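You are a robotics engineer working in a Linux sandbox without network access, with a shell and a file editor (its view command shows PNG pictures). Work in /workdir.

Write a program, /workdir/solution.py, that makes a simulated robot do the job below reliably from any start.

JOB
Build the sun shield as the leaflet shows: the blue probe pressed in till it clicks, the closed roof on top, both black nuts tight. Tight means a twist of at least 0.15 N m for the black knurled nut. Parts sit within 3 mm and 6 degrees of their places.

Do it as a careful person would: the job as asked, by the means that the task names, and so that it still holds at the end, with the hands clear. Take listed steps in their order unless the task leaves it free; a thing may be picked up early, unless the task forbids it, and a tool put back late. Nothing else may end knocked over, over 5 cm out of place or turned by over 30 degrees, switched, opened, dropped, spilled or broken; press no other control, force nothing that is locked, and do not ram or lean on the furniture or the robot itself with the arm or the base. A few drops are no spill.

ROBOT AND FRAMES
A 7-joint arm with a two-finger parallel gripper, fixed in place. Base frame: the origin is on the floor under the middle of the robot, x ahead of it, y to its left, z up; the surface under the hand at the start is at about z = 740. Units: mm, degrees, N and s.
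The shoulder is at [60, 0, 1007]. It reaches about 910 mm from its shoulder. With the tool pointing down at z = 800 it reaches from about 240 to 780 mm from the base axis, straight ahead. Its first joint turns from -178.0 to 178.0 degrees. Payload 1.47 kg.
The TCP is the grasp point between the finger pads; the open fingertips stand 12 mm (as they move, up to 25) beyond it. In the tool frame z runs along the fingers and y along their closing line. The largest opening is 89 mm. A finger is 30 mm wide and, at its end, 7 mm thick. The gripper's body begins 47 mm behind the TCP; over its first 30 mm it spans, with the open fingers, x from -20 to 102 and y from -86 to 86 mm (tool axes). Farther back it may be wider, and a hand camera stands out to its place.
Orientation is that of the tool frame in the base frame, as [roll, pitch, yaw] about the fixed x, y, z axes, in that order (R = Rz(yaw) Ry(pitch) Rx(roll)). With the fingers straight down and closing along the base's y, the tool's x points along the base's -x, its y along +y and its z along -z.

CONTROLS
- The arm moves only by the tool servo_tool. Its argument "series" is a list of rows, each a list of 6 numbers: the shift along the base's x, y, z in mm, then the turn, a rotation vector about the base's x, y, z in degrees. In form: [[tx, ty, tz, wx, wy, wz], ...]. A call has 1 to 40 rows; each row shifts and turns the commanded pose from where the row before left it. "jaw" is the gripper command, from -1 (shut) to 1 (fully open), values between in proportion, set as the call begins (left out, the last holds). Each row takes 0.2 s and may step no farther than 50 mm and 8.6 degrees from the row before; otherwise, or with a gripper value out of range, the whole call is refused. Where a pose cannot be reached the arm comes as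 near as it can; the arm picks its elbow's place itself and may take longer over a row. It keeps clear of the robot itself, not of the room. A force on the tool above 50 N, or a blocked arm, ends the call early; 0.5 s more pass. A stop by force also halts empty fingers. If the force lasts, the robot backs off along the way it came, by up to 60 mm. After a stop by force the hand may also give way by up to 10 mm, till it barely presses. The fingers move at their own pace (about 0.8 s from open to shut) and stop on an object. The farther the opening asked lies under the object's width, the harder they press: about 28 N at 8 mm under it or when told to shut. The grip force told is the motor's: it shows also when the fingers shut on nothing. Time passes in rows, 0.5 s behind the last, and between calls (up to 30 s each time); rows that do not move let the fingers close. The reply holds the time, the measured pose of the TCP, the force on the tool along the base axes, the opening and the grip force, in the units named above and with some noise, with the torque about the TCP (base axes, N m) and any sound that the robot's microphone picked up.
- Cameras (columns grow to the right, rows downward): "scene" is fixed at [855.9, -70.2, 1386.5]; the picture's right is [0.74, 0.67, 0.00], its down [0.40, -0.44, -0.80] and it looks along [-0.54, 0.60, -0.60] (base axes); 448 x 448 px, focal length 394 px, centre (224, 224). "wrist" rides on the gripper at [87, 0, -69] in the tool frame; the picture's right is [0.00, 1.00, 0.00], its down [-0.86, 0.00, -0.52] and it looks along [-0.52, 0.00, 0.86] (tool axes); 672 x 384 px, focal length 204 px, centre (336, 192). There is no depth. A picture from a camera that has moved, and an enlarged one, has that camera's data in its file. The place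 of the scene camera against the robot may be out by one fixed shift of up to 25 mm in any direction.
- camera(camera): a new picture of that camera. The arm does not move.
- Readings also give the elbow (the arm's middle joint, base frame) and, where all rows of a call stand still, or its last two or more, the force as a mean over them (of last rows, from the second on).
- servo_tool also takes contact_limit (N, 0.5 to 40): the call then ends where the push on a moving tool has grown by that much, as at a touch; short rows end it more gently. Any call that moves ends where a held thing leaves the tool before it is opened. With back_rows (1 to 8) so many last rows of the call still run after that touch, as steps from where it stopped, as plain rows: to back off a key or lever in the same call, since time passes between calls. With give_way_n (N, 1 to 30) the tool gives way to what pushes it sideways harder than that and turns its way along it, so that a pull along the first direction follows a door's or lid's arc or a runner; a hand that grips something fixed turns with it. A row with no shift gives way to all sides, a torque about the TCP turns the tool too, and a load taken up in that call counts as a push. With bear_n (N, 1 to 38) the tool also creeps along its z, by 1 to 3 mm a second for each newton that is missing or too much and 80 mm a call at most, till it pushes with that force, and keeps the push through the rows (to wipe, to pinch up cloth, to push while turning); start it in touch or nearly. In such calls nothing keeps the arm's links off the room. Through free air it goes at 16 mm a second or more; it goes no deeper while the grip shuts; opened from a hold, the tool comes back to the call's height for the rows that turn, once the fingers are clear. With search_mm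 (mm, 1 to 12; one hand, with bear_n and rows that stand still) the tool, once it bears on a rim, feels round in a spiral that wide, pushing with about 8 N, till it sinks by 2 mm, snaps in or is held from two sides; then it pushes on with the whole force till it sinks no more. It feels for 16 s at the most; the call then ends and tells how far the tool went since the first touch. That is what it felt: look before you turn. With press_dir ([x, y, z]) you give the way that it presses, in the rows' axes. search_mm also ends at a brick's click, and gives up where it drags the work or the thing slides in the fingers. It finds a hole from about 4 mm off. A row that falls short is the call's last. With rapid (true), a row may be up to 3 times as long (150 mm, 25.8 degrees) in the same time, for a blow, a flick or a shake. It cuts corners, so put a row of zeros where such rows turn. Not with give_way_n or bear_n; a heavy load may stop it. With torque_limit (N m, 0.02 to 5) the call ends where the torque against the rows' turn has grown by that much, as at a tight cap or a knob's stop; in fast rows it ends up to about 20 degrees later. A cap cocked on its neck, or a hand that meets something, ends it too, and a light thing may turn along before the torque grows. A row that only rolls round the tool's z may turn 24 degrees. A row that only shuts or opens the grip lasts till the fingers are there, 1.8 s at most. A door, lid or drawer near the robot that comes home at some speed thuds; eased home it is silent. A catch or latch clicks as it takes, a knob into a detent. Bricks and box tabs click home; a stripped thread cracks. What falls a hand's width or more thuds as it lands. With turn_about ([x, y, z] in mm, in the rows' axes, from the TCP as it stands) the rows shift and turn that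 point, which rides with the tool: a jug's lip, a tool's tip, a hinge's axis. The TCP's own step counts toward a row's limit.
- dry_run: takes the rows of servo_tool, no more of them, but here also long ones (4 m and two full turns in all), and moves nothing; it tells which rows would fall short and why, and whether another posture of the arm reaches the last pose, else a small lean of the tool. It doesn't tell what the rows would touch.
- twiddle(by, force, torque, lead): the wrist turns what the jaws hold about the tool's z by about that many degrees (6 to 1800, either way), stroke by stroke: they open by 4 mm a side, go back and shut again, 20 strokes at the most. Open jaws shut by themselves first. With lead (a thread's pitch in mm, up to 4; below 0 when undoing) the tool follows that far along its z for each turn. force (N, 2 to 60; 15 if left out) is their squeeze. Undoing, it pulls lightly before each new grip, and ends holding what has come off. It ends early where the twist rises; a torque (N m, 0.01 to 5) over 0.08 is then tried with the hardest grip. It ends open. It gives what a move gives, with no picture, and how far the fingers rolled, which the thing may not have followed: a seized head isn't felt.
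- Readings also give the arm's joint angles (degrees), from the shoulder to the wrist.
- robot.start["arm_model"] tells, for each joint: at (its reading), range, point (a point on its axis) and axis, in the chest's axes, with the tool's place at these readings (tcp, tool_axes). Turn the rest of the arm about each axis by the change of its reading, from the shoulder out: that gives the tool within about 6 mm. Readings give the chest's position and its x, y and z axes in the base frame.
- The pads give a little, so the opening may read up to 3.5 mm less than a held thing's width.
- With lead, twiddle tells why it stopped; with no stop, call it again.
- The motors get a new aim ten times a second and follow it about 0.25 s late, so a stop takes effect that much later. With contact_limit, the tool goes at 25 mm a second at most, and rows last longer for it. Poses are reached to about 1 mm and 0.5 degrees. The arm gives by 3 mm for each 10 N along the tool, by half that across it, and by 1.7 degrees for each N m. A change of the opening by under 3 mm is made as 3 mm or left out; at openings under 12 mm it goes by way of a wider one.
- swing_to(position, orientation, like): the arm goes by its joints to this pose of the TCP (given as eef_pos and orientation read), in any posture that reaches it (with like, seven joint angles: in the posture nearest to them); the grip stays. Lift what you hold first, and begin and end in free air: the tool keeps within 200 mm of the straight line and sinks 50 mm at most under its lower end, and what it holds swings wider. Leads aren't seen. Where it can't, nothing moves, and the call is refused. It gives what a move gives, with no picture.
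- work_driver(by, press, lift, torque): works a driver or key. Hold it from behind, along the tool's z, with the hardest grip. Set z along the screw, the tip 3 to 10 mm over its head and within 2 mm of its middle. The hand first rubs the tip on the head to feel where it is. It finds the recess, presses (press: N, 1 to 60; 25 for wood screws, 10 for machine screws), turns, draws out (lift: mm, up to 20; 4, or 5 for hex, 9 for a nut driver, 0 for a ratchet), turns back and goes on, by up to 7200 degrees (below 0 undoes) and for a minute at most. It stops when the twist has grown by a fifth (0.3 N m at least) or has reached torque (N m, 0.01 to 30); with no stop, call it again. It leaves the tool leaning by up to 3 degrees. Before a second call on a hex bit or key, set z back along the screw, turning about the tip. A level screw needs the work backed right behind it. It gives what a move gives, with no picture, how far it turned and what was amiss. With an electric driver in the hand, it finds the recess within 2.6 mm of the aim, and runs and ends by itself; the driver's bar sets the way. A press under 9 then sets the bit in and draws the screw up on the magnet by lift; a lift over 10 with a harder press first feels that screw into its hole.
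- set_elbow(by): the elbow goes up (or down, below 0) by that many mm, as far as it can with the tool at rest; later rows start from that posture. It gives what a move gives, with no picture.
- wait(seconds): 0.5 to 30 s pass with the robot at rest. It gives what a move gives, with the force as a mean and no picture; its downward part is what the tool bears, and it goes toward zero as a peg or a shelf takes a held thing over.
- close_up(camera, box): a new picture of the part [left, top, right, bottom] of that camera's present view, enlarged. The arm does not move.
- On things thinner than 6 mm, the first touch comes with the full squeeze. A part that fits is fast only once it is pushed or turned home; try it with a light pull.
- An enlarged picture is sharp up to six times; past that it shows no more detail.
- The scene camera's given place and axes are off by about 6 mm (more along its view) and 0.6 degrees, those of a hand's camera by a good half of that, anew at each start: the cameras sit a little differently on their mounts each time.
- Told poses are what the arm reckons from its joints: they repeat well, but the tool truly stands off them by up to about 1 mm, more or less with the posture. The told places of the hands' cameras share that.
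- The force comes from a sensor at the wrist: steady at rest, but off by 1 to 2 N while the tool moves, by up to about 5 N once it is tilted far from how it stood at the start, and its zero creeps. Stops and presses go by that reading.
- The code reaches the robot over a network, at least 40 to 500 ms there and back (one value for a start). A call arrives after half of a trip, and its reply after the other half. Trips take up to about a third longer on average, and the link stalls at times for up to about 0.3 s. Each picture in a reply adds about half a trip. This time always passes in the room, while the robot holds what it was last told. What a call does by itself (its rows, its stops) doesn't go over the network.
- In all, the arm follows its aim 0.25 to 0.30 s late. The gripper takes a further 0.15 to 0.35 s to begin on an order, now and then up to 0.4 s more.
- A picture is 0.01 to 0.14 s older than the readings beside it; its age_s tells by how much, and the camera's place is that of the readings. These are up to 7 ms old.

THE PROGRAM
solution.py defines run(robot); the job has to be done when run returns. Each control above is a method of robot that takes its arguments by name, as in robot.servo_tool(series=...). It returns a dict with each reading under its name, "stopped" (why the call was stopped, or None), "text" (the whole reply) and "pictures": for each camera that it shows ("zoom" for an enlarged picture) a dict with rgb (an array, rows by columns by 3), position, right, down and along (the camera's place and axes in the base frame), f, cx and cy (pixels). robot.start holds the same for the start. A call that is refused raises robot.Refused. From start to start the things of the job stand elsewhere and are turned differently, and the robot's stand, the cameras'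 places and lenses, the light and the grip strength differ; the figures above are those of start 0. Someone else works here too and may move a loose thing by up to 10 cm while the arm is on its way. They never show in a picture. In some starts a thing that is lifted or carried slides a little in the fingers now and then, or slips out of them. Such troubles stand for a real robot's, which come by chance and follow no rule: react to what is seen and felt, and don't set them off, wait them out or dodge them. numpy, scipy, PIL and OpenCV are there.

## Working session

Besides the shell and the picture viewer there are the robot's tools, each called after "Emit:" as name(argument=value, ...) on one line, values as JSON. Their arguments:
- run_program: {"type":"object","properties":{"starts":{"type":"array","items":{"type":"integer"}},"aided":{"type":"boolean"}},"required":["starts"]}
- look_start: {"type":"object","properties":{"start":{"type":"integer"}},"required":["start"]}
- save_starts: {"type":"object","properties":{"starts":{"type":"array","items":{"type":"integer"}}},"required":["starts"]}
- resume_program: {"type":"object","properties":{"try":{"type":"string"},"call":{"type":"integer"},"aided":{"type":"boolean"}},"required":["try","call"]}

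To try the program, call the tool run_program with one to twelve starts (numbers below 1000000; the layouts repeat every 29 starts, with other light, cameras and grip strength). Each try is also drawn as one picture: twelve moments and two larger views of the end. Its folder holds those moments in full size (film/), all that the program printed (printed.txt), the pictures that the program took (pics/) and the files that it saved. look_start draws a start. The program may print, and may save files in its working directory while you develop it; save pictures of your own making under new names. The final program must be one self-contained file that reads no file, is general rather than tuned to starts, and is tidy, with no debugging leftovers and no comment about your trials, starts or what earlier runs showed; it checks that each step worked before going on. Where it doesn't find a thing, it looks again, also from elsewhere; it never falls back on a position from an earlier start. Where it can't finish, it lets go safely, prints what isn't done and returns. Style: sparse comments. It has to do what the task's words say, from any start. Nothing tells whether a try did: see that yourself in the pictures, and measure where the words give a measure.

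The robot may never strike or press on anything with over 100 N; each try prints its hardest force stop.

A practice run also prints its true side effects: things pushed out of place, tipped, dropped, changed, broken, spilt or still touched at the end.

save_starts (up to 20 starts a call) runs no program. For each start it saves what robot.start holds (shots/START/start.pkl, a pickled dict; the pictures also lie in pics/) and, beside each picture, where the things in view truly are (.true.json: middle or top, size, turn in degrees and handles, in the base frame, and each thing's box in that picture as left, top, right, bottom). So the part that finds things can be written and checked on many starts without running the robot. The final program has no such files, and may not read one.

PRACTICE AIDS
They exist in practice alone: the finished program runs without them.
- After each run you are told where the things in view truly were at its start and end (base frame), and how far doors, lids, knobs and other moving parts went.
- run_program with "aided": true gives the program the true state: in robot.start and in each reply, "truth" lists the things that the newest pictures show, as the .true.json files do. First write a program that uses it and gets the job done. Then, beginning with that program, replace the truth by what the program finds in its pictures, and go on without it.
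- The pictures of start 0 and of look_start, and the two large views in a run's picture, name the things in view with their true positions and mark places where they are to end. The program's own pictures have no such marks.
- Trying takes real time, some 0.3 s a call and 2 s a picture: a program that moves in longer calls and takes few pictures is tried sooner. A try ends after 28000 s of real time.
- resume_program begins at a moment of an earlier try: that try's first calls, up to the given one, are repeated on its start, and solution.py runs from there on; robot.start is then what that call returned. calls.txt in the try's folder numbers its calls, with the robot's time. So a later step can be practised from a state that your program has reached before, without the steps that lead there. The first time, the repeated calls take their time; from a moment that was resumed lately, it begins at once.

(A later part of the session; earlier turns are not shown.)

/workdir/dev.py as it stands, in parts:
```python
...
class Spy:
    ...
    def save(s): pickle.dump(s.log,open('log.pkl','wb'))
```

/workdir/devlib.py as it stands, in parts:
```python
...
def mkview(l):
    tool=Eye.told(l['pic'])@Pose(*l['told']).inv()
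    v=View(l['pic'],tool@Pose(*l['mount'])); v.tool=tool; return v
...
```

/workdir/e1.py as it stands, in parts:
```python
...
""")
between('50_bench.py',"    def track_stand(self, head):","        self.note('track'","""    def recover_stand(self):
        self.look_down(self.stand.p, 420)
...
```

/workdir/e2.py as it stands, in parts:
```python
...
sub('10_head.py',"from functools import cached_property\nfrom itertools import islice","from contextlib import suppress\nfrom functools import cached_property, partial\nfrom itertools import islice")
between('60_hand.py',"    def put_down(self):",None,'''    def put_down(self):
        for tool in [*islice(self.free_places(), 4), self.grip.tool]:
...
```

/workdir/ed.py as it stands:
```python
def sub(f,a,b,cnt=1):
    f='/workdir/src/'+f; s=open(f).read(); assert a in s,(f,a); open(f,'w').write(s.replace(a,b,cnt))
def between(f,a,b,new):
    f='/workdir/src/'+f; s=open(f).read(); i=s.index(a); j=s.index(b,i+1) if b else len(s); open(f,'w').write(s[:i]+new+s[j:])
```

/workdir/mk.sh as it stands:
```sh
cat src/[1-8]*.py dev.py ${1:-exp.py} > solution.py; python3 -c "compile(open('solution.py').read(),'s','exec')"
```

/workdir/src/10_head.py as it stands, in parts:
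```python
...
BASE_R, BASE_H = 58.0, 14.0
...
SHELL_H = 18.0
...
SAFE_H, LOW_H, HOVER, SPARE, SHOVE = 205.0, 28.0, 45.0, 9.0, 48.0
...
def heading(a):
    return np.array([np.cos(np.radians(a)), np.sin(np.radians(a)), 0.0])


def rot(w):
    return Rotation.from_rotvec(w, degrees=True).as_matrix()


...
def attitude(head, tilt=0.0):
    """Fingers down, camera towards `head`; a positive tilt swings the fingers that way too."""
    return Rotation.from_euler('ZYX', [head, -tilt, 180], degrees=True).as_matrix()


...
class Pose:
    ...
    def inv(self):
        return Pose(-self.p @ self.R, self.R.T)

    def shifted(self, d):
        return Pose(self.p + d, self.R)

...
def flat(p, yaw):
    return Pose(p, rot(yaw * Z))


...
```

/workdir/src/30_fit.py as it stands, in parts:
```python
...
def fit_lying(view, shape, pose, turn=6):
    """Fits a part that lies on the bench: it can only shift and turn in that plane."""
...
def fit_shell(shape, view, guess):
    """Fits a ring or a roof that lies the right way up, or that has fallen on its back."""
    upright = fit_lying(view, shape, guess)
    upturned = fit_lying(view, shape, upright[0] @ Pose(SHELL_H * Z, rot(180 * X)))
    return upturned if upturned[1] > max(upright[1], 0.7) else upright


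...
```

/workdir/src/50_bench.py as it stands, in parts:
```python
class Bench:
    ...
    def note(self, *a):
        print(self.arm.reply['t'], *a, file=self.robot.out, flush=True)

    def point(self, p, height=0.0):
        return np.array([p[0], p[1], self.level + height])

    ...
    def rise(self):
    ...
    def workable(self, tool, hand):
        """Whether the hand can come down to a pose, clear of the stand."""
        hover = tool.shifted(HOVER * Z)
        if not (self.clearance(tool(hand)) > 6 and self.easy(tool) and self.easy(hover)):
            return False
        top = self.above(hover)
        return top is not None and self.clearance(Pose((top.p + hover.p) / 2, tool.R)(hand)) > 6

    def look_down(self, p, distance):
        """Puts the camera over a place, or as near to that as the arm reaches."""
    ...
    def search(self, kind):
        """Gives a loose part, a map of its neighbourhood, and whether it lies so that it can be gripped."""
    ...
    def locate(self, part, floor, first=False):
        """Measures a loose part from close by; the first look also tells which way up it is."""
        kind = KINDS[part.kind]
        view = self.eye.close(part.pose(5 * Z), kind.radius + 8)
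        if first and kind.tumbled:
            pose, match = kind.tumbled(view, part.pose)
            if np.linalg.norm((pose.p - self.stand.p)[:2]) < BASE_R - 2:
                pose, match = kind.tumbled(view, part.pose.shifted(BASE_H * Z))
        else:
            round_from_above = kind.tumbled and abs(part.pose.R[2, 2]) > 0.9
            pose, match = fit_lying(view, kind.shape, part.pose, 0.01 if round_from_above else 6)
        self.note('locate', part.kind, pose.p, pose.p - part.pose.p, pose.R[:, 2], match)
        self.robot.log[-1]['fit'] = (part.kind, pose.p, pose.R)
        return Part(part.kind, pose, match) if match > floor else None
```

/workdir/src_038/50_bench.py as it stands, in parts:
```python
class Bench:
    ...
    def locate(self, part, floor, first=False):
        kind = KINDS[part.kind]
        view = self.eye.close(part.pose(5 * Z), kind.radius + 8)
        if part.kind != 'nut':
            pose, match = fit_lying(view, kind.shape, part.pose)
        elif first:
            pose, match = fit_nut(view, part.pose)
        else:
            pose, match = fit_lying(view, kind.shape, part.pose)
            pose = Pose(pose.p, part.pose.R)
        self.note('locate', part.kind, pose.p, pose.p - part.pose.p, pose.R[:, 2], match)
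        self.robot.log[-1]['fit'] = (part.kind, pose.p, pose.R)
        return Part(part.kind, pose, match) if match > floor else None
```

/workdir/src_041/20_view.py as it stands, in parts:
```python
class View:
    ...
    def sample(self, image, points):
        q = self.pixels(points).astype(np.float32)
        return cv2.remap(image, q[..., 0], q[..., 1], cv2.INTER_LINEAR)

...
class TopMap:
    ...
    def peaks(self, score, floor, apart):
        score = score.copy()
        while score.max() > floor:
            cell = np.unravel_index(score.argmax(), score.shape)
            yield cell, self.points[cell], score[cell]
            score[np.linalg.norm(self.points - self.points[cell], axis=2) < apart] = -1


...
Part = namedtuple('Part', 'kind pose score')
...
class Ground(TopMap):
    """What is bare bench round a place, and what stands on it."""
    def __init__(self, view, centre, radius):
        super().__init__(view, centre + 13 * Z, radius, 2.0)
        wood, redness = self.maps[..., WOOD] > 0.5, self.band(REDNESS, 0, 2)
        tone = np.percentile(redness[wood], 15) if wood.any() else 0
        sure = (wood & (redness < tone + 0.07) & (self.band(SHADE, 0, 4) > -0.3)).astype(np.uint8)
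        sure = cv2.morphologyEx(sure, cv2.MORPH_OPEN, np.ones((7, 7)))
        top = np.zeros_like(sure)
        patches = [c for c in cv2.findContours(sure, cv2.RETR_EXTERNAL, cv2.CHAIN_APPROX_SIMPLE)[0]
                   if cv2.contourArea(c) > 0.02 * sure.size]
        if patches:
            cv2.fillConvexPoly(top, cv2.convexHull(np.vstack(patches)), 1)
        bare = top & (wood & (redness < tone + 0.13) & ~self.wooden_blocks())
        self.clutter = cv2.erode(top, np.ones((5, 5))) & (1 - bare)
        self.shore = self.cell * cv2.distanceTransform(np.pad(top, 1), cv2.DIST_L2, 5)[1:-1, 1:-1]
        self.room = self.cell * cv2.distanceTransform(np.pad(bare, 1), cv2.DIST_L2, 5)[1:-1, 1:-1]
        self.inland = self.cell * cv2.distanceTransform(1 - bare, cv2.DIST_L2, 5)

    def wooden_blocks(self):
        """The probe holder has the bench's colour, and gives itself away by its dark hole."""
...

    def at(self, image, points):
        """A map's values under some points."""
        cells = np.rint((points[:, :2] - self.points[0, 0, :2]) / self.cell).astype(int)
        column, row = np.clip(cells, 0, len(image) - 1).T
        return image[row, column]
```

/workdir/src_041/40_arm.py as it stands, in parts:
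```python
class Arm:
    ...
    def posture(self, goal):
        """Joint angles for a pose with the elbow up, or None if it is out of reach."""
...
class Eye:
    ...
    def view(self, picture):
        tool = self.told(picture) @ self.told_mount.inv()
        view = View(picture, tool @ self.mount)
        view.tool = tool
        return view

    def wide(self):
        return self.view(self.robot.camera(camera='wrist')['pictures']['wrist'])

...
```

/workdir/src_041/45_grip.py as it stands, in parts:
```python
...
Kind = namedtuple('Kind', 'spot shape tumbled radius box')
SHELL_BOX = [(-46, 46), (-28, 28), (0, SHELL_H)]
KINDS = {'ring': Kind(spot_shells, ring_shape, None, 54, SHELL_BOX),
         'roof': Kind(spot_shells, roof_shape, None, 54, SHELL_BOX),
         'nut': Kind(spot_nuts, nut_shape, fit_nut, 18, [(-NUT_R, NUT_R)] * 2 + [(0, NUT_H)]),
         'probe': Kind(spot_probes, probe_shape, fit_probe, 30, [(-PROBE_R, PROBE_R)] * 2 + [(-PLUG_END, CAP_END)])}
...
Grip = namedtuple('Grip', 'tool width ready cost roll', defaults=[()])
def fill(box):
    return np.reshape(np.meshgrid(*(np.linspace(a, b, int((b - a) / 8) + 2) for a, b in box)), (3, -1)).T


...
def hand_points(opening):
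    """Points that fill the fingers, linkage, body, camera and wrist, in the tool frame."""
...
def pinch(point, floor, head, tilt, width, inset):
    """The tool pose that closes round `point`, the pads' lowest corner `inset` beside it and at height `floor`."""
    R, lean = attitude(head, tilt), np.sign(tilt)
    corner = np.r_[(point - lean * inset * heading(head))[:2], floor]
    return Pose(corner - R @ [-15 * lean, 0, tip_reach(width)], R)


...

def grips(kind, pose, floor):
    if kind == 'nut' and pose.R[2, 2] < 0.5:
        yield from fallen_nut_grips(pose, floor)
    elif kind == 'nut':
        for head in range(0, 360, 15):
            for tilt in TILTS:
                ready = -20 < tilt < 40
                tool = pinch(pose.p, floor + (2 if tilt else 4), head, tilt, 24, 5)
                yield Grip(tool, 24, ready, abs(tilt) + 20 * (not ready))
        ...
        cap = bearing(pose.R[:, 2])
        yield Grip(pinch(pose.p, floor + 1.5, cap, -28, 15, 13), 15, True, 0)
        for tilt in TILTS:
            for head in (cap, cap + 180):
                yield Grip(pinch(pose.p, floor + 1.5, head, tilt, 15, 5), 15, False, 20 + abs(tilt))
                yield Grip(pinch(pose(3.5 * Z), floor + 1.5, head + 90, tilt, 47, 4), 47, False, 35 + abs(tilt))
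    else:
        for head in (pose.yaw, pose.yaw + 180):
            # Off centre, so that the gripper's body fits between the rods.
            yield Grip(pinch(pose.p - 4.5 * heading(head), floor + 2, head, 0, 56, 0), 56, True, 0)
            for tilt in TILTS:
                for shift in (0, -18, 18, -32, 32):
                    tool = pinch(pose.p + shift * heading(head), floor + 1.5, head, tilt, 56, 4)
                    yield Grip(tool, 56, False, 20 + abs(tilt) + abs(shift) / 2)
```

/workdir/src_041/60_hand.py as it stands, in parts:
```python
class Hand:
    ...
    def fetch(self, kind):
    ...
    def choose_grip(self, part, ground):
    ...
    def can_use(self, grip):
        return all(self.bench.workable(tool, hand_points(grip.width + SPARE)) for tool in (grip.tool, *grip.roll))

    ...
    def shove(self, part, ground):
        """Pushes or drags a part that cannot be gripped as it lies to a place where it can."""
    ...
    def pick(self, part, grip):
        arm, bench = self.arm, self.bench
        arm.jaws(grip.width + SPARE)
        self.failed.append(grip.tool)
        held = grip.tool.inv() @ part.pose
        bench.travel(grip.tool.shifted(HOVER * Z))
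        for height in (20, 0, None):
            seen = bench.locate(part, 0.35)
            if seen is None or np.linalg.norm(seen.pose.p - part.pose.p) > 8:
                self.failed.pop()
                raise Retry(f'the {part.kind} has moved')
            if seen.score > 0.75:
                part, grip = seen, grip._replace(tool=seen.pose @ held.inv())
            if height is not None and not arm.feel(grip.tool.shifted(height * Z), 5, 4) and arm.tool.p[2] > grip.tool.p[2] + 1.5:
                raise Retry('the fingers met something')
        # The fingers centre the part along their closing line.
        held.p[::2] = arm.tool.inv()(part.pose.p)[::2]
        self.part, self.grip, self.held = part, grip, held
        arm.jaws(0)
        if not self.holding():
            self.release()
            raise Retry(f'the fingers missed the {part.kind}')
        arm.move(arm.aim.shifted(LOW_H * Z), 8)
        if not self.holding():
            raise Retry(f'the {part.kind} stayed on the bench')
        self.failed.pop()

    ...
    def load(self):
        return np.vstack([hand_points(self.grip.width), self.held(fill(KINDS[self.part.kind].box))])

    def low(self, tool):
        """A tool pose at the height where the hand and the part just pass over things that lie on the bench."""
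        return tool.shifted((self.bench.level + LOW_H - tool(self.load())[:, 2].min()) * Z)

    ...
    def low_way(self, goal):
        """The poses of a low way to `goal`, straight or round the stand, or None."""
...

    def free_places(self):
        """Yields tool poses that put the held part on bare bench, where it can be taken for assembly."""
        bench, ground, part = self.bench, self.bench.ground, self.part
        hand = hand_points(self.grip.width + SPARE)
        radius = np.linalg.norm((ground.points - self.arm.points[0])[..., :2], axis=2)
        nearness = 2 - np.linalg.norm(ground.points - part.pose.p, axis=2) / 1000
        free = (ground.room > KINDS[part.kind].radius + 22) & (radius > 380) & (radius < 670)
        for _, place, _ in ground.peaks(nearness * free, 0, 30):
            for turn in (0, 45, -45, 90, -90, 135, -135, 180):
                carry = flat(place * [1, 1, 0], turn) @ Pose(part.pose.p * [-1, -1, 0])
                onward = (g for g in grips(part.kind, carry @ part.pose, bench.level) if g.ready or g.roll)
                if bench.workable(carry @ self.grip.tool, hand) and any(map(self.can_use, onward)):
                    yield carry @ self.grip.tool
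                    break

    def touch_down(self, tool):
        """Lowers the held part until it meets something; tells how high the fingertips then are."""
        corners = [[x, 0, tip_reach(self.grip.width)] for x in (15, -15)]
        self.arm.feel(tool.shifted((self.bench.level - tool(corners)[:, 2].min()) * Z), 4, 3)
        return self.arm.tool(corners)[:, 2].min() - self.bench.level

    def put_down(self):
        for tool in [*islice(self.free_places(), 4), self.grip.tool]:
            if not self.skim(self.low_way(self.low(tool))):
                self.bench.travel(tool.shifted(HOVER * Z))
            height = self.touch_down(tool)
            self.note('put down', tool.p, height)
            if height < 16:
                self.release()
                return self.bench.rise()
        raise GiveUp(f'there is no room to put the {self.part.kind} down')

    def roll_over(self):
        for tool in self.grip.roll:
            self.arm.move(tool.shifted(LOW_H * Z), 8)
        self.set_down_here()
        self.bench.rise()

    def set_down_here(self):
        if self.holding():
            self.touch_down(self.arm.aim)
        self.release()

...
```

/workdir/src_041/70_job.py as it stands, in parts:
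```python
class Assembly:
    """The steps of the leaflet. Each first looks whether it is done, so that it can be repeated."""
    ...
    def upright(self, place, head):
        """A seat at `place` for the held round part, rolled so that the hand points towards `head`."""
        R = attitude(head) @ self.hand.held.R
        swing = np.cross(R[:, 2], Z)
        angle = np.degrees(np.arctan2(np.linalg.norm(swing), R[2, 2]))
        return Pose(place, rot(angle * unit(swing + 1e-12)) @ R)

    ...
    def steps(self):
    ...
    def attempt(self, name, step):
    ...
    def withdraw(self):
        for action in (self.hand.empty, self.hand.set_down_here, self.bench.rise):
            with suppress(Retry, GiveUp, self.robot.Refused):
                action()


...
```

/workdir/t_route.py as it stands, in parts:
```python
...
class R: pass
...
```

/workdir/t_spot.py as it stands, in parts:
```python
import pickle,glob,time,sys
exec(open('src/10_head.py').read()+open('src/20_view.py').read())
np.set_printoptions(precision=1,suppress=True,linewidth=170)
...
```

```bash
cd /workdir; python3 - <<'E'
from ed import *
sub('30_fit.py','''    upright = fit_lying(view, shape, guess)
    upturned = fit_lying(view, shape, upright[0] @ Pose(SHELL_H * Z, rot(180 * X)))
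''','''    upright, upturned = (fit_lying(view, shape, pose) for pose in (guess, guess @ Pose(SHELL_H * Z, rot(180 * X))))
''')
sub('45_grip.py','''KINDS = {'ring': Kind(spot_shells, ring_shape, None, 54, SHELL_BOX),
         'roof': Kind(spot_shells, roof_shape, None, 54, SHELL_BOX),''','''KINDS = {'ring': Kind(spot_shells, ring_shape, partial(fit_shell, ring_shape), 54, SHELL_BOX),
         'roof': Kind(spot_shells, roof_shape, partial(fit_shell, roof_shape), 54, SHELL_BOX),''')
sub('45_grip.py','''def grips(kind, pose, floor):''','''def flip_grip(pose, floor, head):
    """A shell on its back is taken near one end and swung over, until it topples the right way up."""
    tool = pinch(pose.p, floor + 4, head, 62, 56, 20)
    body = (tool.inv() @ pose)(fill(SHELL_BOX))
    attitudes = [attitude(head, tilt) for tilt in (35, 10, -20, -50)]
    return Grip(tool, 56, False, 0, [Pose(np.r_[pose.p[:2], floor - (body @ R[2]).min()], R) for R in attitudes])


def grips(kind, pose, floor):''')
sub('45_grip.py','''            # Off centre, so that the gripper's body fits between the rods.
            yield Grip(pinch(pose.p - 4.5 * heading(head), floor + 2, head, 0, 56, 0), 56, True, 0)
''','''            if pose.R[2, 2] < 0:
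                yield flip_grip(pose, floor, head)
            else:
                # Off centre, so that the gripper's body fits between the rods.
                yield Grip(pinch(pose.p - 4.5 * heading(head), floor + 2, head, 0, 56, 0), 56, True, 0)
''')
between('50_bench.py','''        if first and kind.tumbled:''','''        self.note('locate',''','''        if first:
            pose, match = kind.tumbled(view, part.pose)
            if np.linalg.norm((pose.p - self.stand.p)[:2]) < BASE_R - 2:
                pose, match = kind.tumbled(view, part.pose.shifted(BASE_H * Z))
        else:
            round_from_above = part.kind in ('nut', 'probe') and abs(part.pose.R[2, 2]) > 0.9
            pose, match = fit_lying(view, kind.shape, part.pose, 0.01 if round_from_above else 6)
''')
# ground
sub('20_view.py','''        bare = top & (wood & (redness < tone + 0.13) & ~self.wooden_blocks())
        self.clutter = cv2.erode(top, np.ones((5, 5))) & (1 - bare)
        self.shore = self.cell * cv2.distanceTransform(np.pad(top, 1), cv2.DIST_L2, 5)[1:-1, 1:-1]
        self.room = self.cell * cv2.distanceTransform(np.pad(bare, 1), cv2.DIST_L2, 5)[1:-1, 1:-1]
        self.inland = self.cell * cv2.distanceTransform(1 - bare, cv2.DIST_L2, 5)
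''','''        self.eye, self.top = view.cam.p, top
        self.bare = top & (wood & (redness < tone + 0.13) & ~self.wooden_blocks())
        self.clutter = cv2.erode(top, np.ones((5, 5))) & (1 - self.bare)
        self.shore, self.room = self.depth(top), self.depth(self.bare)
        self.inland = self.cell * cv2.distanceTransform(1 - self.bare, cv2.DIST_L2, 5)

    def depth(self, mask):
        return self.cell * cv2.distanceTransform(np.pad(mask, 1), cv2.DIST_L2, 5)[1:-1, 1:-1]

    def vacate(self, points):
        """Frees the place that a part, given by points in it, has left."""
        rays = points - self.eye
        seen = self.eye + rays * (self.centre[2] - self.eye[2]) / rays[:, 2:]
        patch = cv2.fillConvexPoly(np.zeros_like(self.top), cv2.convexHull(self.cells(seen)), 1)
        self.bare |= self.top & cv2.dilate(patch, np.ones((7, 7)))
        self.room = self.depth(self.bare)
''')
between('20_view.py','''    def at(self, image, points):''',None,'''    def cells(self, points):
        cells = np.rint((points[:, :2] - self.points[0, 0, :2]) / self.cell)
        return np.clip(cells, 0, len(self.points) - 1).astype(np.int32)

    def at(self, image, points):
        """A map's values under some points."""
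        column, row = self.cells(points).T
        return image[row, column]


''')
sub('60_hand.py','''        self.failed.pop()

    def measure''','''        self.failed.pop()
        bench.ground.vacate(part.pose(fill(KINDS[part.kind].box)))

    def measure''')
between('60_hand.py','''    def free_places(self):''','''    def touch_down''','''    def has_room(self, grip):
        points = grip.tool(hand_points(grip.width + SPARE))
        ground = self.bench.ground
        return ground.at(ground.room, points[points[:, 2] < self.bench.level + 20]).min(initial=99) > 8

    def free_places(self):
        """Yields tool poses that put the held part on bare bench nearby, where it can be taken for assembly."""
        bench, ground, part = self.bench, self.bench.ground, self.part
        hand, box = hand_points(self.grip.width + SPARE), KINDS[part.kind].box
        body = part.pose(fill(box))
        radius = np.linalg.norm((ground.points - self.arm.points[0])[..., :2], axis=2)
        distance = np.linalg.norm((ground.points - part.pose.p)[..., :2], axis=2)
        free = (ground.room > box[1][1] + 18) & (ground.shore > 60) & (radius > 360) & (radius < 690) & (distance > 20)
        for _, place, _ in ground.peaks((2 - distance / 1000) * free, 0, 25):
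            for turn in (0, 30, -30, 60, -60, 90, -90, 135, -135, 180):
                carry = flat(place * [1, 1, 0], turn) @ Pose(part.pose.p * [-1, -1, 0])
                grip = self.grip._replace(tool=carry @ self.grip.tool)
                if ground.at(ground.room, carry(body)).min() > 15 and self.has_room(grip) and bench.workable(grip.tool, hand):
                    onward = grips(part.kind, carry @ part.pose, bench.level)
                    if any((g.ready or g.roll) and self.has_room(g) and self.can_use(g) for g in onward):
                        yield grip.tool
                        break

''')
sub('60_hand.py','''        for tool in [*islice(self.free_places(), 4), self.grip.tool]:
''','''        places = sorted(islice(self.free_places(), 6), key=lambda tool: self.low_way(self.low(tool)) is None)
        for tool in [*places[:4], self.grip.tool]:
''')
E
cat > t_free.py <<'E'
import sys; sys.argv=['x']
from t_route import *
import os
# replay every put-down of recent runs
for d in sorted(glob.glob('runs/04[23]*')+glob.glob('runs/038*')):
    T=[l for l in open(d+'/trace.txt')]
    if not any(' grip ' in l and 'False' in l for l in T): continue
    L=load(d[5:]); st=[l for l in T if ' stand [' in l][0]; sp=np.array(st.split('[')[1].split(']')[0].split(),float)
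    b.level=sp[2]; b.stand=flat(sp,float(st.split(']')[1])); b.stacked=0; wide=near=None
    for k,line in enumerate(T):
        if 'seated?' in line and abs(float(line.split('[')[1].split(']')[0].split()[2]))<3: b.stacked+=1
        if 'wide<candidates' in line: wide=L[int(line.split()[2])]
        if 'wide<search<fetch' in line: near=L[int(line.split()[2])]
        if ' locate ' in line and '[' in line: loc=line
        if ' grip ' in line and 'False 0' in line:
            kind=line.split()[2]; b.plugged=kind!='probe'
            p=np.array(loc.split('[')[1].split(']')[0].split(),float)
            fit=[l for l in L if l['n']==near['n']-1][0].get('fit')
            pose=Pose(fit[1],fit[2]); part=Part(kind,pose,1)
            b.ground=Ground(mkview(wide),b.stand.p,420); g=Ground(mkview(near),b.point(pose.p),150)
            h.failed=[]; grip=h.choose_grip(part,g)
            if grip is None or grip.ready or grip.roll: print(d[5:],kind,'->',grip and (grip.ready,len(grip.roll))); continue
            h.part,h.grip,h.held=part,grip,grip.tool.inv()@pose
            arm.aim=arm.tool=grip.tool.shifted(LOW_H*Z); arm.reply={'joint angles':arm.posture(arm.aim),'t':0}
            b.ground.vacate(pose(fill(KINDS[kind].box)))
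            t=time.process_time(); P=list(islice(h.free_places(),6)); t1=time.process_time()-t
            out=[(b.stand.inv()((P_@h.held).p)[:2].round().astype(int).tolist(),len(h.low_way(h.low(P_)) or [])) for P_ in P]
            print(d[5:],kind,b.stand.inv()(pose.p)[:2].round(),grip.cost,out,'%.1f %.1f'%(t1,time.process_time()-t))
E
python3 t_free.py
```

```text
038_start203 probe [  58. -111.] 20 [([56, -91], 1), ([38, -112], 1), ([31, -88], 1), ([13, -112], 1), ([-13, -112], 1), ([-20, -88], 1)] 0.6 0.9
038_start204 probe [115.  -6.] 20 [([110, -26], 2), ([95, -4], 0), ([134, -13], 1), ([134, -38], 1), ([78, -52], 0), ([55, -89], 2)] 1.0 2.0
038_start205 probe [144. -53.] 20 [([154, -35], 1), ([124, -48], 1), ([132, -24], 1), ([154, -10], 1), ([106, -30], 1), ([132, 1], 1)] 0.6 0.9
038_start207 probe [-114.  -89.] 20 [([-117, -69], 1), ([-96, -99], 1), ([-92, -72], 1), ([-143, -61], 1), ([-72, -89], 1), ([-102, -48], 1)] 1.0 1.3
038_start207 roof [ 16. 151.] 29.0 [([48, 107], 1), ([74, 107], 1), ([99, 110], 1), ([110, 88], 1), ([124, 110], 1), ([136, 88], 1)] 0.6 1.1
038_start210 probe [171. 142.] 20 [([152, 137], 1), ([159, 113], 1), ([140, 159], 1), ([105, 161], 1), ([153, -34], 1), ([127, -37], 1)] 1.5 1.9
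038_start211 ring [ 56. 127.] 42.0 [([-226, -76], 2), ([-249, -62], 2), ([-272, -30], 2), ([-228, -103], 2), ([-249, -87], 2), ([-274, -56], 2)] 0.5 4.1
038_start211 roof [123.  -1.] 20.0 [([131, -19], 1), ([140, 10], 1), ([156, -12], 1), ([134, 35], 1), ([158, 28], 1), ([153, 53], 1)] 0.4 0.8
038_start212 probe [ -2. 109.] 20 [([-9, 91], 1), ([15, 98], 1), ([-34, 93], 1), ([39, 108], 1), ([-106, -21], 2), ([100, -35], 2)] 1.7 2.5
038_start213 probe [164. -19.] 20 [([148, -7], 1), ([157, -38], 1), ([133, -28], 1), ([160, 15], 1), ([123, -4], 1), ([107, -26], 2)] 1.0 1.5
038_start214 nut [-180.    1.] 30 [([-198, -9], 1), ([-180, 21], 1), ([-161, -6], 0), ([-178, -26], 1), ([-205, 15], 1), ([-205, -33], 1)] 3.4 3.6Traceback (most recent call last):
  File "/workdir/t_free.py", line 18, in <module>
    fit=[l for l in L if l['n']==near['n']-1][0].get('fit')
        ~~~~~~~~~~~~~~~~~~~~~~~~~~~~~~~~~~~~~^^^
IndexError: list index out of range
```

```bash
cd /workdir; python3 - <<'E'
from ed import *
sub('60_hand.py','''        for _, place, _ in ground.peaks((2 - distance / 1000) * free, 0, 25):
''','''        merit = 1000 - distance + 2 * np.minimum(ground.room, KINDS[part.kind].radius + 30)
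        for _, place, _ in ground.peaks(merit * free, 0, 25):
''')
E
sed -i "s/fit=\[l for l in L if l\['n'\]==near\['n'\]-1\]\[0\].get('fit')/fit=[l for l in L if l['n']<near['n'] and l.get('fit')][-1]['fit']/" t_free.py; python3 t_free.py 2>&1 | cut -c1-190
```

```text
038_start203 probe [  58. -111.] 20 [([38, -106], 1), ([56, -88], 1), ([14, -113], 1), ([-11, -110], 1), ([72, -67], 1), ([-38, -106], 1)] 0.5 0.8
038_start204 probe [115.  -6.] 20 [([110, -26], 2), ([99, 8], 0), ([133, -37], 1), ([90, -43], 0), ([73, -62], 2), ([58, -83], 2)] 1.2 2.8
038_start205 probe [144. -53.] 20 [([151, -24], 1), ([126, -24], 1), ([140, -1], 1), ([115, -1], 1), ([102, -34], 1), ([158, 17], 1)] 0.5 0.9
038_start207 probe [-114.  -89.] 20 [([-96, -79], 1), ([-116, -62], 1), ([-91, -105], 0), ([-68, -93], 1), ([-93, -51], 1), ([-61, -117], 0)] 1.0 1.2
038_start207 roof [ 16. 151.] 29.0 [([85, 110], 1), ([58, 109], 1), ([110, 110], 1), ([136, 110], 1), ([117, 86], 1), ([-127, 65], 1)] 0.5 1.0
038_start210 probe [171. 142.] 20 [([155, 154], 1), ([157, 126], 1), ([129, 160], 1), ([133, 133], 1), ([104, 162], 1), ([160, -36], 1)] 1.7 2.1
038_start211 ring [ 56. 127.] 42.0 [([17, -116], 0), ([-238, -87], 2), ([-259, -71], 2), ([-212, -81], 2), ([-277, -53], 2), ([-231, -63], 2)] 0.6 5.1
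038_start211 roof [123.  -1.] 20.0 [([140, 10], 1), ([137, 35], 1), ([137, -16], 1), ([126, 58], 1), ([154, 55], 1), ([15, -115], 0)] 0.4 0.7
038_start212 probe [ -2. 109.] 20 [([20, 105], 1), ([-18, 98], 1), ([-47, 92], 1), ([45, 108], 1), ([35, 83], 1), ([-115, -30], 2)] 1.6 2.0
038_start213 probe [164. -19.] 20 [([144, -20], 1), ([160, 1], 1), ([120, -27], 1), ([160, -41], 1), ([136, -48], 1), ([98, -38], 1)] 1.1 1.5
038_start214 nut [-180.    1.] 30 [([-198, -9], 1), ([-180, 21], 1), ([-161, -6], 0), ([-178, -26], 1), ([-205, 15], 1), ([-205, -33], 1)] 3.3 3.5
Traceback (most recent call last):
  File "/workdir/t_free.py", line 18, in <module>
    fit=[l for l in L if l['n']<near['n'] and l.get('fit')][-1]['fit']
        ~~~~~~~~~~~~~~~~~~~~~~~~~~~~~~~~~~~~~~~~~~~~~~~~~~~^^^^
IndexError: list index out of range
```

```bash
cd /workdir; cat > exp_flip3.py <<'E'
def run(robot):
    global grips
    spy=Spy(robot); job=Assembly(spy); spy.job=job; real=grips; bench,hand=job.bench,job.hand
    def fake(kind,pose,floor):
        for g in real(kind,pose,floor):
            if not g.ready: yield g
        for head in (pose.yaw,pose.yaw+180): yield flip_grip(pose,floor-2,head)
    def shells():
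        bench.look_down(bench.stand.p,420); job.eye.wide()
        return [(t['name'][-4:],bench.stand.inv()(t['centre']).round().astype(int).tolist(),t['tilt']) for t in spy.truth if 'white' in t['name'] and (t['tilt']>3)]
    try:
        job.attempt(*job.steps()[0]); bench.plugged=True
        for kind in ('ring','ring','roof'):
            def flip(again):
                for _ in range(4):
                    part,ground,up=bench.search(kind)
                    if part.pose.R[2,2]<0: return
                    g=hand.choose_grip(part,ground)
                    if not g: hand.shove(part,ground); continue
                    hand.pick(part,g)
                    if g.roll: return hand.roll_over()
                    hand.put_down()
            grips=fake; job.attempt('flip',flip); grips=real
            print('flipped',shells(),job.arm.reply['t'])
            def back(again):
                hand.fetch(kind); hand.set_down_here(); bench.rise()
            job.attempt('back',partial(job.stack,kind)); print('stacked',shells(),job.arm.reply['t'])
    except GiveUp as e: print('GAVE UP',e)
    finally:
        grips=real; job.withdraw(); spy.save()
E
sh mk.sh exp_flip3.py
```

```text
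(no output)
```

Emit:
run_program(starts=[319,320,323,327], aided=true)

```text
start 319: the program ran to its end; ended at 975 s after 517 calls; force stops 0; side effects: none; picture: runs/044_start319/film.png
truly, at the start (base frame, mm): white louvre ring middle [195.0, 510.0, 749.0], turned 85.0 degrees; white louvre ring middle [402.0, 599.0, 749.0], turned 79.0 degrees; white louvre ring middle [517.0, 552.0, 749.0], turned -158.0 degrees; white shield roof middle [622.0, 389.0, 749.0], turned -67.0 degrees; blue air probe middle [417.0, 307.0, 747.0], turned 98.0 degrees; black knurled nut middle [255.0, 412.0, 747.0], turned -58.0 degrees; black knurled nut middle [504.0, 341.0, 747.0], turned 129.0 degrees; wooden probe holder middle [468.0, 260.0, 747.0], turned -45.0 degrees; shield stand middle [454.0, 423.0, 805.0], turned -45.0 degrees
truly, at the end (base frame, mm): white louvre ring middle [454.0, 423.0, 813.0], turned -45.0 degrees; white louvre ring middle [299.0, 611.0, 749.0], turned -12.0 degrees; white louvre ring middle [455.0, 423.0, 795.0], turned -45.0 degrees; white shield roof middle [455.0, 423.0, 831.0], turned -45.0 degrees; blue air probe middle [417.0, 307.0, 747.0], turned 98.0 degrees; black knurled nut middle [255.0, 412.0, 747.0], turned -58.0 degrees; black knurled nut middle [504.0, 341.0, 747.0], turned 129.0 degrees; shield stand middle [454.0, 423.0, 805.0], turned -45.0 degrees; wooden probe holder middle [468.0, 260.0, 747.0], turned -45.0 degrees
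Trouble with flip: the ring has moved.
flipped [('ring', [-42, -112, 8], 180)] 148.9
stacked [] 248.7
Trouble with flip: it slipped out of the fingers.
Trouble with flip: the ring stayed on the bench.
flipped [('ring', [-188, -85, 8], 180), ('ring', [-243, 23, 8], 180)] 549.4
stacked [('ring', [-242, 23, 8], 180)] 647.5
Trouble with flip: the roof stayed on the bench.
Trouble with flip: it slipped out of the fingers.
flipped [('ring', [-242, 23, 8], 180), ('roof', [-133, -88, 8], 180)] 877.1
stacked [('ring', [-243, 23, 8], 180)] 974.8

start 320: the program ran to its end; ended at 559 s after 322 calls; force stops 0; side effects: none; picture: runs/044_start320/film.png
truly, at the start (base frame, mm): white louvre ring middle [211.0, 359.0, 749.0], turned -71.0 degrees; white louvre ring middle [292.0, 587.0, 749.0], turned -5.0 degrees; white louvre ring middle [453.0, 534.0, 749.0], turned -106.0 degrees; white shield roof middle [480.0, 380.0, 749.0], turned -175.0 degrees; blue air probe middle [386.0, 338.0, 747.0], turned 167.0 degrees; black knurled nut middle [380.0, 238.0, 747.0], turned 150.0 degrees; black knurled nut middle [440.0, 295.0, 747.0], turned -71.0 degrees; shield stand middle [313.0, 423.0, 805.0], turned -45.0 degrees; wooden probe holder middle [327.0, 260.0, 747.0], turned -45.0 degrees
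truly, at the end (base frame, mm): white louvre ring middle [312.0, 423.0, 795.0], turned -45.0 degrees; white louvre ring middle [313.0, 422.0, 813.0], turned 135.0 degrees; white louvre ring middle [453.0, 534.0, 749.0], turned -106.0 degrees; white shield roof middle [313.0, 423.0, 831.0], turned 135.0 degrees; blue air probe middle [386.0, 338.0, 747.0], turned 167.0 degrees; black knurled nut middle [380.0, 238.0, 747.0], turned 150.0 degrees; black knurled nut middle [440.0, 295.0, 747.0], turned -71.0 degrees; shield stand middle [313.0, 423.0, 805.0], turned -45.0 degrees; wooden probe holder middle [327.0, 260.0, 747.0], turned -45.0 degrees
flipped [('ring', [-36, -116, 8], 180)] 104.6
stacked [] 209.3
flipped [('ring', [-148, 85, 8], 180)] 252.1
stacked [] 359.7
flipped [('roof', [-127, 93, 8], 180)] 460.3
stacked [] 558.6

start 323: the program ran to its end; ended at 810 s after 387 calls; force stops 0; side effects: none; picture: runs/044_start323/film.png
truly, at the start (base frame, mm): white louvre ring middle [154.0, 549.0, 749.0], turned 116.0 degrees; white louvre ring middle [282.0, 622.0, 749.0], turned 169.0 degrees; white louvre ring middle [312.0, 385.0, 749.0], turned -136.0 degrees; white shield roof middle [502.0, 590.0, 749.0], turned -134.0 degrees; blue air probe middle [238.0, 509.0, 747.0], turned -120.0 degrees; black knurled nut middle [349.0, 305.0, 747.0], turned 117.0 degrees; black knurled nut middle [475.0, 422.0, 747.0], turned 11.0 degrees; wooden probe holder middle [397.0, 331.0, 747.0], turned -45.0 degrees; shield stand middle [383.0, 494.0, 805.0], turned -45.0 degrees
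truly, at the end (base frame, mm): white louvre ring middle [154.0, 549.0, 749.0], turned 116.0 degrees; white louvre ring middle [383.0, 493.0, 813.0], turned -45.0 degrees; white louvre ring middle [383.0, 494.0, 795.0], turned -46.0 degrees; white shield roof middle [383.0, 494.0, 831.0], turned 135.0 degrees; blue air probe middle [238.0, 509.0, 747.0], turned -120.0 degrees; black knurled nut middle [349.0, 305.0, 747.0], turned 117.0 degrees; black knurled nut middle [475.0, 422.0, 747.0], turned 11.0 degrees; shield stand middle [383.0, 494.0, 805.0], turned -45.0 degrees; wooden probe holder middle [397.0, 331.0, 747.0], turned -45.0 degrees
flipped [] 208.2
Trouble with back: the ring has moved.
stacked [] 307.4
flipped [('ring', [-194, -6, 7], 180)] 409.1
stacked [] 527.4
Trouble with flip: it slipped out of the fingers.
flipped [('roof', [-155, 22, 7], 180)] 695.1
Trouble with back: it slipped out of the fingers.
stacked [] 809.8

start 327: the program ran to its end; ended at 657 s after 372 calls; force stops 0; side effects: none; picture: runs/044_start327/film.png
truly, at the start (base frame, mm): white louvre ring middle [283.0, 480.0, 749.0], turned -78.0 degrees; white louvre ring middle [584.0, 545.0, 749.0], turned 169.0 degrees; white louvre ring middle [331.0, 658.0, 749.0], turned 89.0 degrees; white shield roof middle [541.0, 407.0, 749.0], turned 157.0 degrees; blue air probe middle [644.0, 403.0, 747.0], turned -71.0 degrees; black knurled nut middle [552.0, 633.0, 747.0], turned -87.0 degrees; black knurled nut middle [561.0, 302.0, 747.0], turned 7.0 degrees
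truly, at the end (base frame, mm): white louvre ring middle [454.0, 494.0, 813.0], turned -45.0 degrees; white louvre ring middle [454.0, 493.0, 795.0], turned 135.0 degrees; white louvre ring middle [331.0, 658.0, 749.0], turned 89.0 degrees; white shield roof middle [454.0, 494.0, 831.0], turned 135.0 degrees; blue air probe middle [644.0, 403.0, 747.0], turned -71.0 degrees; black knurled nut middle [552.0, 633.0, 747.0], turned -87.0 degrees; black knurled nut middle [561.0, 302.0, 747.0], turned 7.0 degrees; shield stand middle [454.0, 494.0, 805.0], turned -45.0 degrees; wooden probe holder middle [468.0, 331.0, 747.0], turned -45.0 degrees
flipped [('ring', [42, -114, 8], 180)] 171.3
stacked [] 274.4
flipped [('ring', [-94, -141, 8], 180)] 315.8
stacked [] 418.1
flipped [('roof', [-59, -110, 8], 180)] 522.5
Trouble with back: it slipped out of the fingers.
stacked [] 656.3
```

```bash
cd /workdir; grep -h "roll_over\|set_down_here" runs/044_start320/trace.txt | cut -c1-230 | head -16; grep -c "out of reach" runs/044*/trace.txt; grep -h "touch_down<set_down" runs/044*/trace.txt | sed 's/.*} //' | cut -c1-210; grep " grip \|put down\|shove " runs/044_start323/trace.txt | head -12;  grep " grip \|put down\|shove \|locate" runs/044_start319/trace.txt | head -12
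```

```text
60 91.3 servo go<move<roll_over  [201.0, 377.0, 824.6] [-179.9, -35.0, 109.5] F [0.1, -0.2, -1.5] [0.12, 0.04, 0.0] w 56.1 28.0 [  53   -4   12  153   81   25 -119] 
61 92.8 servo go<move<roll_over  [200.9, 376.4, 843.2] [-179.8, -10.2, 109.4] F [0.1, 0.0, -0.5] [0.0, 0.01, -0.01] w 56.1 27.7 [ 47  -5  21 148  17  31 -56] 
62 94.5 servo go<move<roll_over  [201.1, 376.2, 846.8] [179.9, 19.9, 109.4] F [0.3, 0.0, 0.8] [0.04, 0.08, -0.02] w 56.1 27.8 [ 50  10  26 125 -17  64 -23] 
63 96.3 servo go<move<roll_over  [200.6, 376.5, 836.4] [-180.0, 50.1, 109.3] F [0.2, 0.5, 1.5] [0.13, 0.12, -0.04] w 56.1 27.6 [ 65  35  21  99 -29  98 -13] 
64 99.4 servo feel<touch_down<set_down_here {'contact_limit': 4} [200.8, 376.8, 807.2] [-179.9, 50.0, 109.3] F [0.6, 0.2, 1.2] [0.13, 0.15, -0.07] w 56.1 28.0 [ 65  38  21  99 -29  95 -11] ["stopped in row 12: the force on the too
66 102.7 servo go<rise<roll_over  [200.6, 376.9, 946.2] [-179.8, 49.9, 109.4] F [0.1, 0.5, 1.8] [0.13, 0.12, -0.03] w 64.9 0.1 [ 64  26  23  93 -27 110 -18] 
86 136.9 servo go<move<roll_over  [204.1, 365.5, 830.3] [179.9, -35.1, 109.2] F [-0.2, -0.6, -1.6] [0.16, 0.01, -0.03] w 56.1 28.1 [  50   -7   13  155   80   26 -118] 
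87 138.4 servo go<move<roll_over  [203.7, 365.8, 848.8] [179.7, -9.8, 109.0] F [-0.1, 0.3, -0.6] [-0.02, -0.01, -0.01] w 56.1 28.0 [ 42  -8  25 149  19  32 -57] 
88 140.1 servo go<move<roll_over  [204.4, 365.5, 850.8] [179.7, 20.0, 109.1] F [0.0, 0.4, 0.4] [-0.01, 0.04, 0.0] w 56.1 27.6 [ 43   9  32 127 -18  64 -23] 
89 141.9 servo go<move<roll_over  [203.7, 365.1, 838.4] [179.6, 50.2, 108.7] F [-0.1, 0.5, 1.3] [0.12, 0.09, 0.0] w 56.1 27.6 [ 58  34  28 101 -31  98 -10] 
90 144.9 servo feel<touch_down<set_down_here {'contact_limit': 4} [204.2, 365.1, 808.9] [179.6, 50.2, 108.7] F [0.2, -0.2, 2.5] [0.07, 0.1, -0.01] w 56.1 28.0 [ 58  38  27 102 -32  96  -9] ["stopped in row 12: the force on the too
92 148.2 servo go<rise<roll_over  [203.4, 365.0, 945.4] [179.8, 49.7, 108.9] F [0.1, 0.3, 1.6] [0.13, 0.11, -0.03] w 65.1 0.1 [ 57  25  30  96 -28 110 -16] 
146 237.0 servo go<move<roll_over  [291.4, 585.9, 824.6] [-179.9, -35.0, -4.7] F [-0.3, -0.2, -0.4] [0.01, 0.02, 0.01] w 56.1 27.6 [ 73  39   7  91 -49  57 114] 
147 238.5 servo go<move<roll_over  [292.0, 585.8, 844.0] [-179.9, -9.8, -4.7] F [-0.3, -0.1, -0.9] [0.01, -0.04, -0.01] w 56.1 27.5 [ 57  38  19  87 -25  57  90] 
148 240.2 servo go<move<roll_over  [291.4, 586.1, 847.3] [179.7, 20.2, -4.7] F [0.4, -0.4, 0.1] [0.04, 0.04, -0.04] w 56.1 27.4 [44 49 29 72 -3 71 71] 
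149 241.9 servo go<move<roll_over  [292.1, 586.2, 837.0] [-180.0, 50.0, -4.8] F [1.4, -0.1, 0.5] [-0.01, 0.0, -0.04] w 56.1 27.6 [40 72 36 42 10 94 64] 
runs/044_start319/trace.txt:0
runs/044_start320/trace.txt:0
runs/044_start323/trace.txt:0
runs/044_start327/trace.txt:0
[350.2, 368.7, 807.6] [179.9, 50.0, -58.7] F [0.5, 0.1, 0.5] [0.04, 0.04, 0.06] w 56.1 27.3 [ 22  20  12 129  65  53  40] ["stopped in row 13: the force on the tool changed by as much as was asked; the commande
[347.3, 373.3, 808.3] [-179.9, 50.1, 121.3] F [-0.2, 0.0, 0.7] [-0.03, -0.07, 0.03] w 56.1 27.5 [ 73  37  -4 100 -35  81 -34] ["stopped in row 13: the force on the tool changed by as much as was asked; the comm
[289.4, 612.4, 820.2] [-179.9, 50.0, -10.5] F [-0.1, -0.7, 0.0] [0.06, 0.0, -0.08] w 42.8 2.0 [40 75 40 42  8 88 69] ['stopped in row 6: the held thing left the tool; the commanded pose is now the measured one'
[254.0, 505.0, 806.2] [-180.0, 49.9, 130.8] F [-0.9, -0.8, 0.4] [0.03, -0.13, 0.12] w 56.1 27.8 [ 97  55 -20  72 -20  89 -44] ["stopped in row 13: the force on the tool changed by as much as was asked; the comm
[261.7, 496.2, 808.7] [-180.0, 50.0, 131.2] F [-0.9, -0.9, 0.7] [0.03, -0.16, 0.14] w 56.1 28.0 [ 96  52 -18  76 -23  88 -44] ["stopped in row 13: the force on the tool changed by as much as was asked; the comm
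[298.8, 455.4, 808.9] [179.9, 49.9, -37.2] F [0.3, -0.9, -0.1] [0.14, 0.06, -0.07] w 56.1 27.5 [ 23  32  24 114  46  56  48] ["stopped in row 12: the force on the tool changed by as much as was asked; the comma
[200.8, 376.8, 807.2] [-179.9, 50.0, 109.3] F [0.6, 0.2, 1.2] [0.13, 0.15, -0.07] w 56.1 28.0 [ 65  38  21  99 -29  95 -11] ["stopped in row 12: the force on the tool changed by as much as was asked; the comman
[204.2, 365.1, 808.9] [179.6, 50.2, 108.7] F [0.2, -0.2, 2.5] [0.07, 0.1, -0.01] w 56.1 28.0 [ 58  38  27 102 -32  96  -9] ["stopped in row 12: the force on the tool changed by as much as was asked; the command
[292.9, 585.9, 804.8] [179.9, 49.9, -4.9] F [1.3, -0.1, 0.5] [0.01, 0.03, -0.04] w 56.1 27.6 [41 74 35 42 10 93 62] ["stopped in row 13: the force on the tool changed by as much as was asked; the commanded pose
[268.2, 586.9, 808.7] [-179.7, 50.1, -4.2] F [1.2, -0.4, 0.8] [0.02, 0.07, -0.08] w 56.1 27.7 [39 69 35 53 12 87 62] ["stopped in row 13: the force on the tool changed by as much as was asked; the commanded pos
[276.1, 583.0, 806.5] [-179.9, 50.3, 154.9] F [-0.5, 0.2, 0.8] [-0.06, 0.01, 0.01] w 56.1 27.8 [107  62 -36  70 -17  73 -65] ["stopped in row 13: the force on the tool changed by as much as was asked; the comma
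[287.8, 577.0, 808.7] [-179.5, 50.1, -24.7] F [0.6, -0.6, 1.1] [0.03, 0.07, -0.03] w 56.1 27.8 [24 58 42 82 16 60 69] ["stopped in row 13: the force on the tool changed by as much as was asked; the commanded po
[252.7, 623.5, 806.6] [-179.7, 50.1, -10.7] F [-0.1, 0.3, 0.3] [-0.04, 0.08, 0.04] w 56.0 28.2 [39 71 41 53  9 80 69] ["stopped in row 13: the force on the tool changed by as much as was asked; the commanded po
[241.5, 626.3, 809.8] [-179.7, 49.8, -10.3] F [-0.6, 0.4, 0.7] [-0.04, 0.03, 0.03] w 56.0 27.9 [40 70 40 55 10 79 69] ["stopped in row 13: the force on the tool changed by as much as was asked; the commanded po
[305.5, 613.4, 807.4] [-179.8, 50.2, -18.0] F [-0.4, 0.4, 0.1] [-0.01, 0.12, 0.03] w 56.0 27.7 [34 72 42 54  9 77 71] ["stopped in row 13: the force on the tool changed by as much as was asked; the commanded po
[288.0, 619.2, 810.5] [179.8, 50.1, -18.5] F [0.0, 0.3, -0.3] [0.02, 0.2, 0.04] w 56.0 27.4 [33 71 45 58  7 74 73] ["stopped in row 12: the force on the tool changed by as much as was asked; the commanded pose 
[395.3, 390.2, 806.6] [-179.9, 50.0, 139.5] F [-0.3, 0.1, 1.2] [0.04, 0.04, 0.01] w 55.9 28.1 [ 85  36 -21 106 -40  64 -47] ["stopped in row 13: the force on the tool changed by as much as was asked; the comman
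[401.0, 384.5, 808.5] [179.8, 49.8, 138.7] F [-0.6, 0.3, 1.2] [0.03, 0.02, 0.03] w 55.9 27.5 [ 82  35 -18 107 -42  64 -46] ["stopped in row 13: the force on the tool changed by as much as was asked; the command
[283.0, 480.9, 803.8] [179.8, 50.3, 102.1] F [-0.9, -0.6, 1.1] [0.08, -0.07, 0.13] w 55.9 27.6 [ 83  68 -18  46  -9 111 -33] ["stopped in row 14: the force on the tool changed by as much as was asked; the comma
[287.0, 462.4, 807.2] [179.8, 49.9, 102.0] F [-0.9, -0.2, 0.9] [0.02, -0.11, 0.14] w 55.9 27.8 [ 82  61 -14  58 -12 106 -30] ["stopped in row 13: the force on the tool changed by as much as was asked; the comma
[345.7, 443.7, 806.6] [-179.8, 50.2, -52.8] F [-0.7, 0.0, 0.1] [0.03, -0.06, -0.08] w 55.9 27.7 [ 12  32  32 119  52  45  50] ["stopped in row 13: the force on the tool changed by as much as was asked; the comm
[334.5, 459.8, 807.7] [180.0, 49.8, -52.2] F [-0.6, -0.4, 1.3] [0.05, -0.08, -0.11] w 55.9 27.6 [ 12  33  35 118  51  43  53] ["stopped in row 13: the force on the tool changed by as much as was asked; the comm
42.7 grip ring 56 False 0 20.0 22.6 44.289237540888095
75.6 put down [312.38 385.78 765.02] 1.7807686376766014
84.7 grip ring 56 False 0 20.0 22.6 44.324880092847
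116.3 put down [313.57 385.22 765.02] 1.6807686376766924
125.1 grip ring 56 False 0 20.0 22.5 44.51918494728191
158.6 put down [313.99 385.03 765.02] 0.8546215559063057
168.0 grip ring 56 False 0 20.0 22.6 44.53269502624202
202.7 put down [314.54 384.25 765.02] 1.5546215559063512
218.3 grip ring 56 True 0 0 2.2 44.474541784103614
243.5 grip ring 56 True 0 0 1.5 45.44352008189312
313.3 grip ring 56 False 0 20.0 21.8 -11.024309938995689
357.2 put down [251.55 623.89 765.02] 1.1547200869606513
29    pic 15 close<locate<search
33.0 locate ring [516.79 552.03 741.37] [0.58 0.28 0.  ] [0. 0. 1.] 1.0
33.0 grip ring 56 False 0 20.0 20.6 22.54291958227108
34    pic 17 close<locate<pick
43.1 locate ring [516.27 552.93 741.37] [-0.53  0.9   0.  ] [0. 0. 1.] 0.03125
40    pic 19 close<locate<search
52.0 locate ring [578.95 479.67 741.37] [ 0.73 -0.09  0.  ] [0. 0. 1.] 1.0
52.0 grip ring 56 False 0 20.0 20.3 31.12571633109931
45    pic 21 close<locate<pick
61.2 locate ring [579.19 480.01 741.37] [0.24 0.35 0.  ] [0. 0. 1.] 0.9875
47    pic 22 close<locate<pick
63.4 locate ring [578.96 480.08 741.37] [-0.23  0.07  0.  ] [0. 0. 1.] 1.0
```

```bash
cd /workdir; python3 - <<'E'
from ed import *
sub('20_view.py','''        self.eye, self.top = view.cam.p, top
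        self.bare = top & (wood & (redness < tone + 0.13) & ~self.wooden_blocks())
        self.clutter = cv2.erode(top, np.ones((5, 5))) & (1 - self.bare)
        self.shore, self.room = self.depth(top), self.depth(self.bare)
        self.inland = self.cell * cv2.distanceTransform(1 - self.bare, cv2.DIST_L2, 5)

    def depth(self, mask):
        return self.cell * cv2.distanceTransform(np.pad(mask, 1), cv2.DIST_L2, 5)[1:-1, 1:-1]
''','''        self.eye, self.top = view.cam.p, top
        self.bare = top & (wood & (redness < tone + 0.13) & ~self.wooden_blocks())
        self.survey()

    def survey(self):
        """Maps the distance to the bench's edge (shore), to clutter (gap), to either (room) and to bare bench (inland)."""
        def depth(mask, border):
            return self.cell * cv2.distanceTransform(np.pad(mask, 1, constant_values=border), cv2.DIST_L2, 5)[1:-1, 1:-1]

        self.clutter = cv2.erode(self.top, np.ones((5, 5))) & (1 - self.bare)
        self.shore, self.gap = depth(self.top, 0), depth(1 - self.clutter, 1)
        self.room, self.inland = depth(self.bare, 0), depth(1 - self.bare, 1)
''')
sub('20_view.py','''        self.room = self.depth(self.bare)
''','''        self.survey()
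''')
sub('60_hand.py','ground.at(ground.room, points[points[:, 2] < self.bench.level + 20])','ground.at(ground.gap, points[points[:, 2] < self.bench.level + 20])')
E
cat > t_free2.py <<'E'
import sys; sys.argv=['x']
from t_route import *
L=load('044_start323'); T=open('runs/044_start323/trace.txt').readlines()
wide=L[int([l for l in T if 'wide<candidates' in l][0].split()[2])]; near=L[int([l for l in T if 'wide<search' in l][0].split()[2])]
b.level=740.7; b.stand=flat([383,494,740.7],-45); b.plugged=True; b.stacked=0
pose=flat([312.4,385.5,740.7],44.3)@Pose(SHELL_H*Z,rot(180*X)); part=Part('ring',pose,1)
b.ground=Ground(mkview(wide),b.stand.p,420); g=Ground(mkview(near),b.point(pose.p),150)
grip=h.choose_grip(part,g); print(grip.ready,len(grip.roll),grip.cost)
h.part,h.grip,h.held=part,grip,grip.tool.inv()@pose
arm.aim=arm.tool=grip.tool.shifted(LOW_H*Z); arm.reply={'joint angles':arm.posture(arm.aim),'t':0}
b.ground.vacate(pose(fill(KINDS['ring'].box)))
t=time.process_time(); P=list(islice(h.free_places(),6)); t1=time.process_time()-t
print([(b.stand.inv()((P_@h.held).p)[:2].round().astype(int).tolist(),round(P_.yaw),len(h.low_way(h.low(P_)) or [])) for P_ in P],t1)
G=b.ground; im=np.hstack([mkview(wide).sample(mkview(wide).rgb,G.points).astype('u1'),np.dstack([G.clutter*255,G.bare*120,np.clip(G.room*3,0,255)]).astype('u1')])
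cv2.imwrite('pics/a.png',im[::-1,:,::-1])
E
python3 t_free2.py
```

```text
False 0 20.0
[([109, 92], 134, 0), ([-320, -65], 179, 2), ([-330, -92], 179, 1), ([-280, -48], 179, 2), ([-294, -71], 179, 1)] 16.978653265
```

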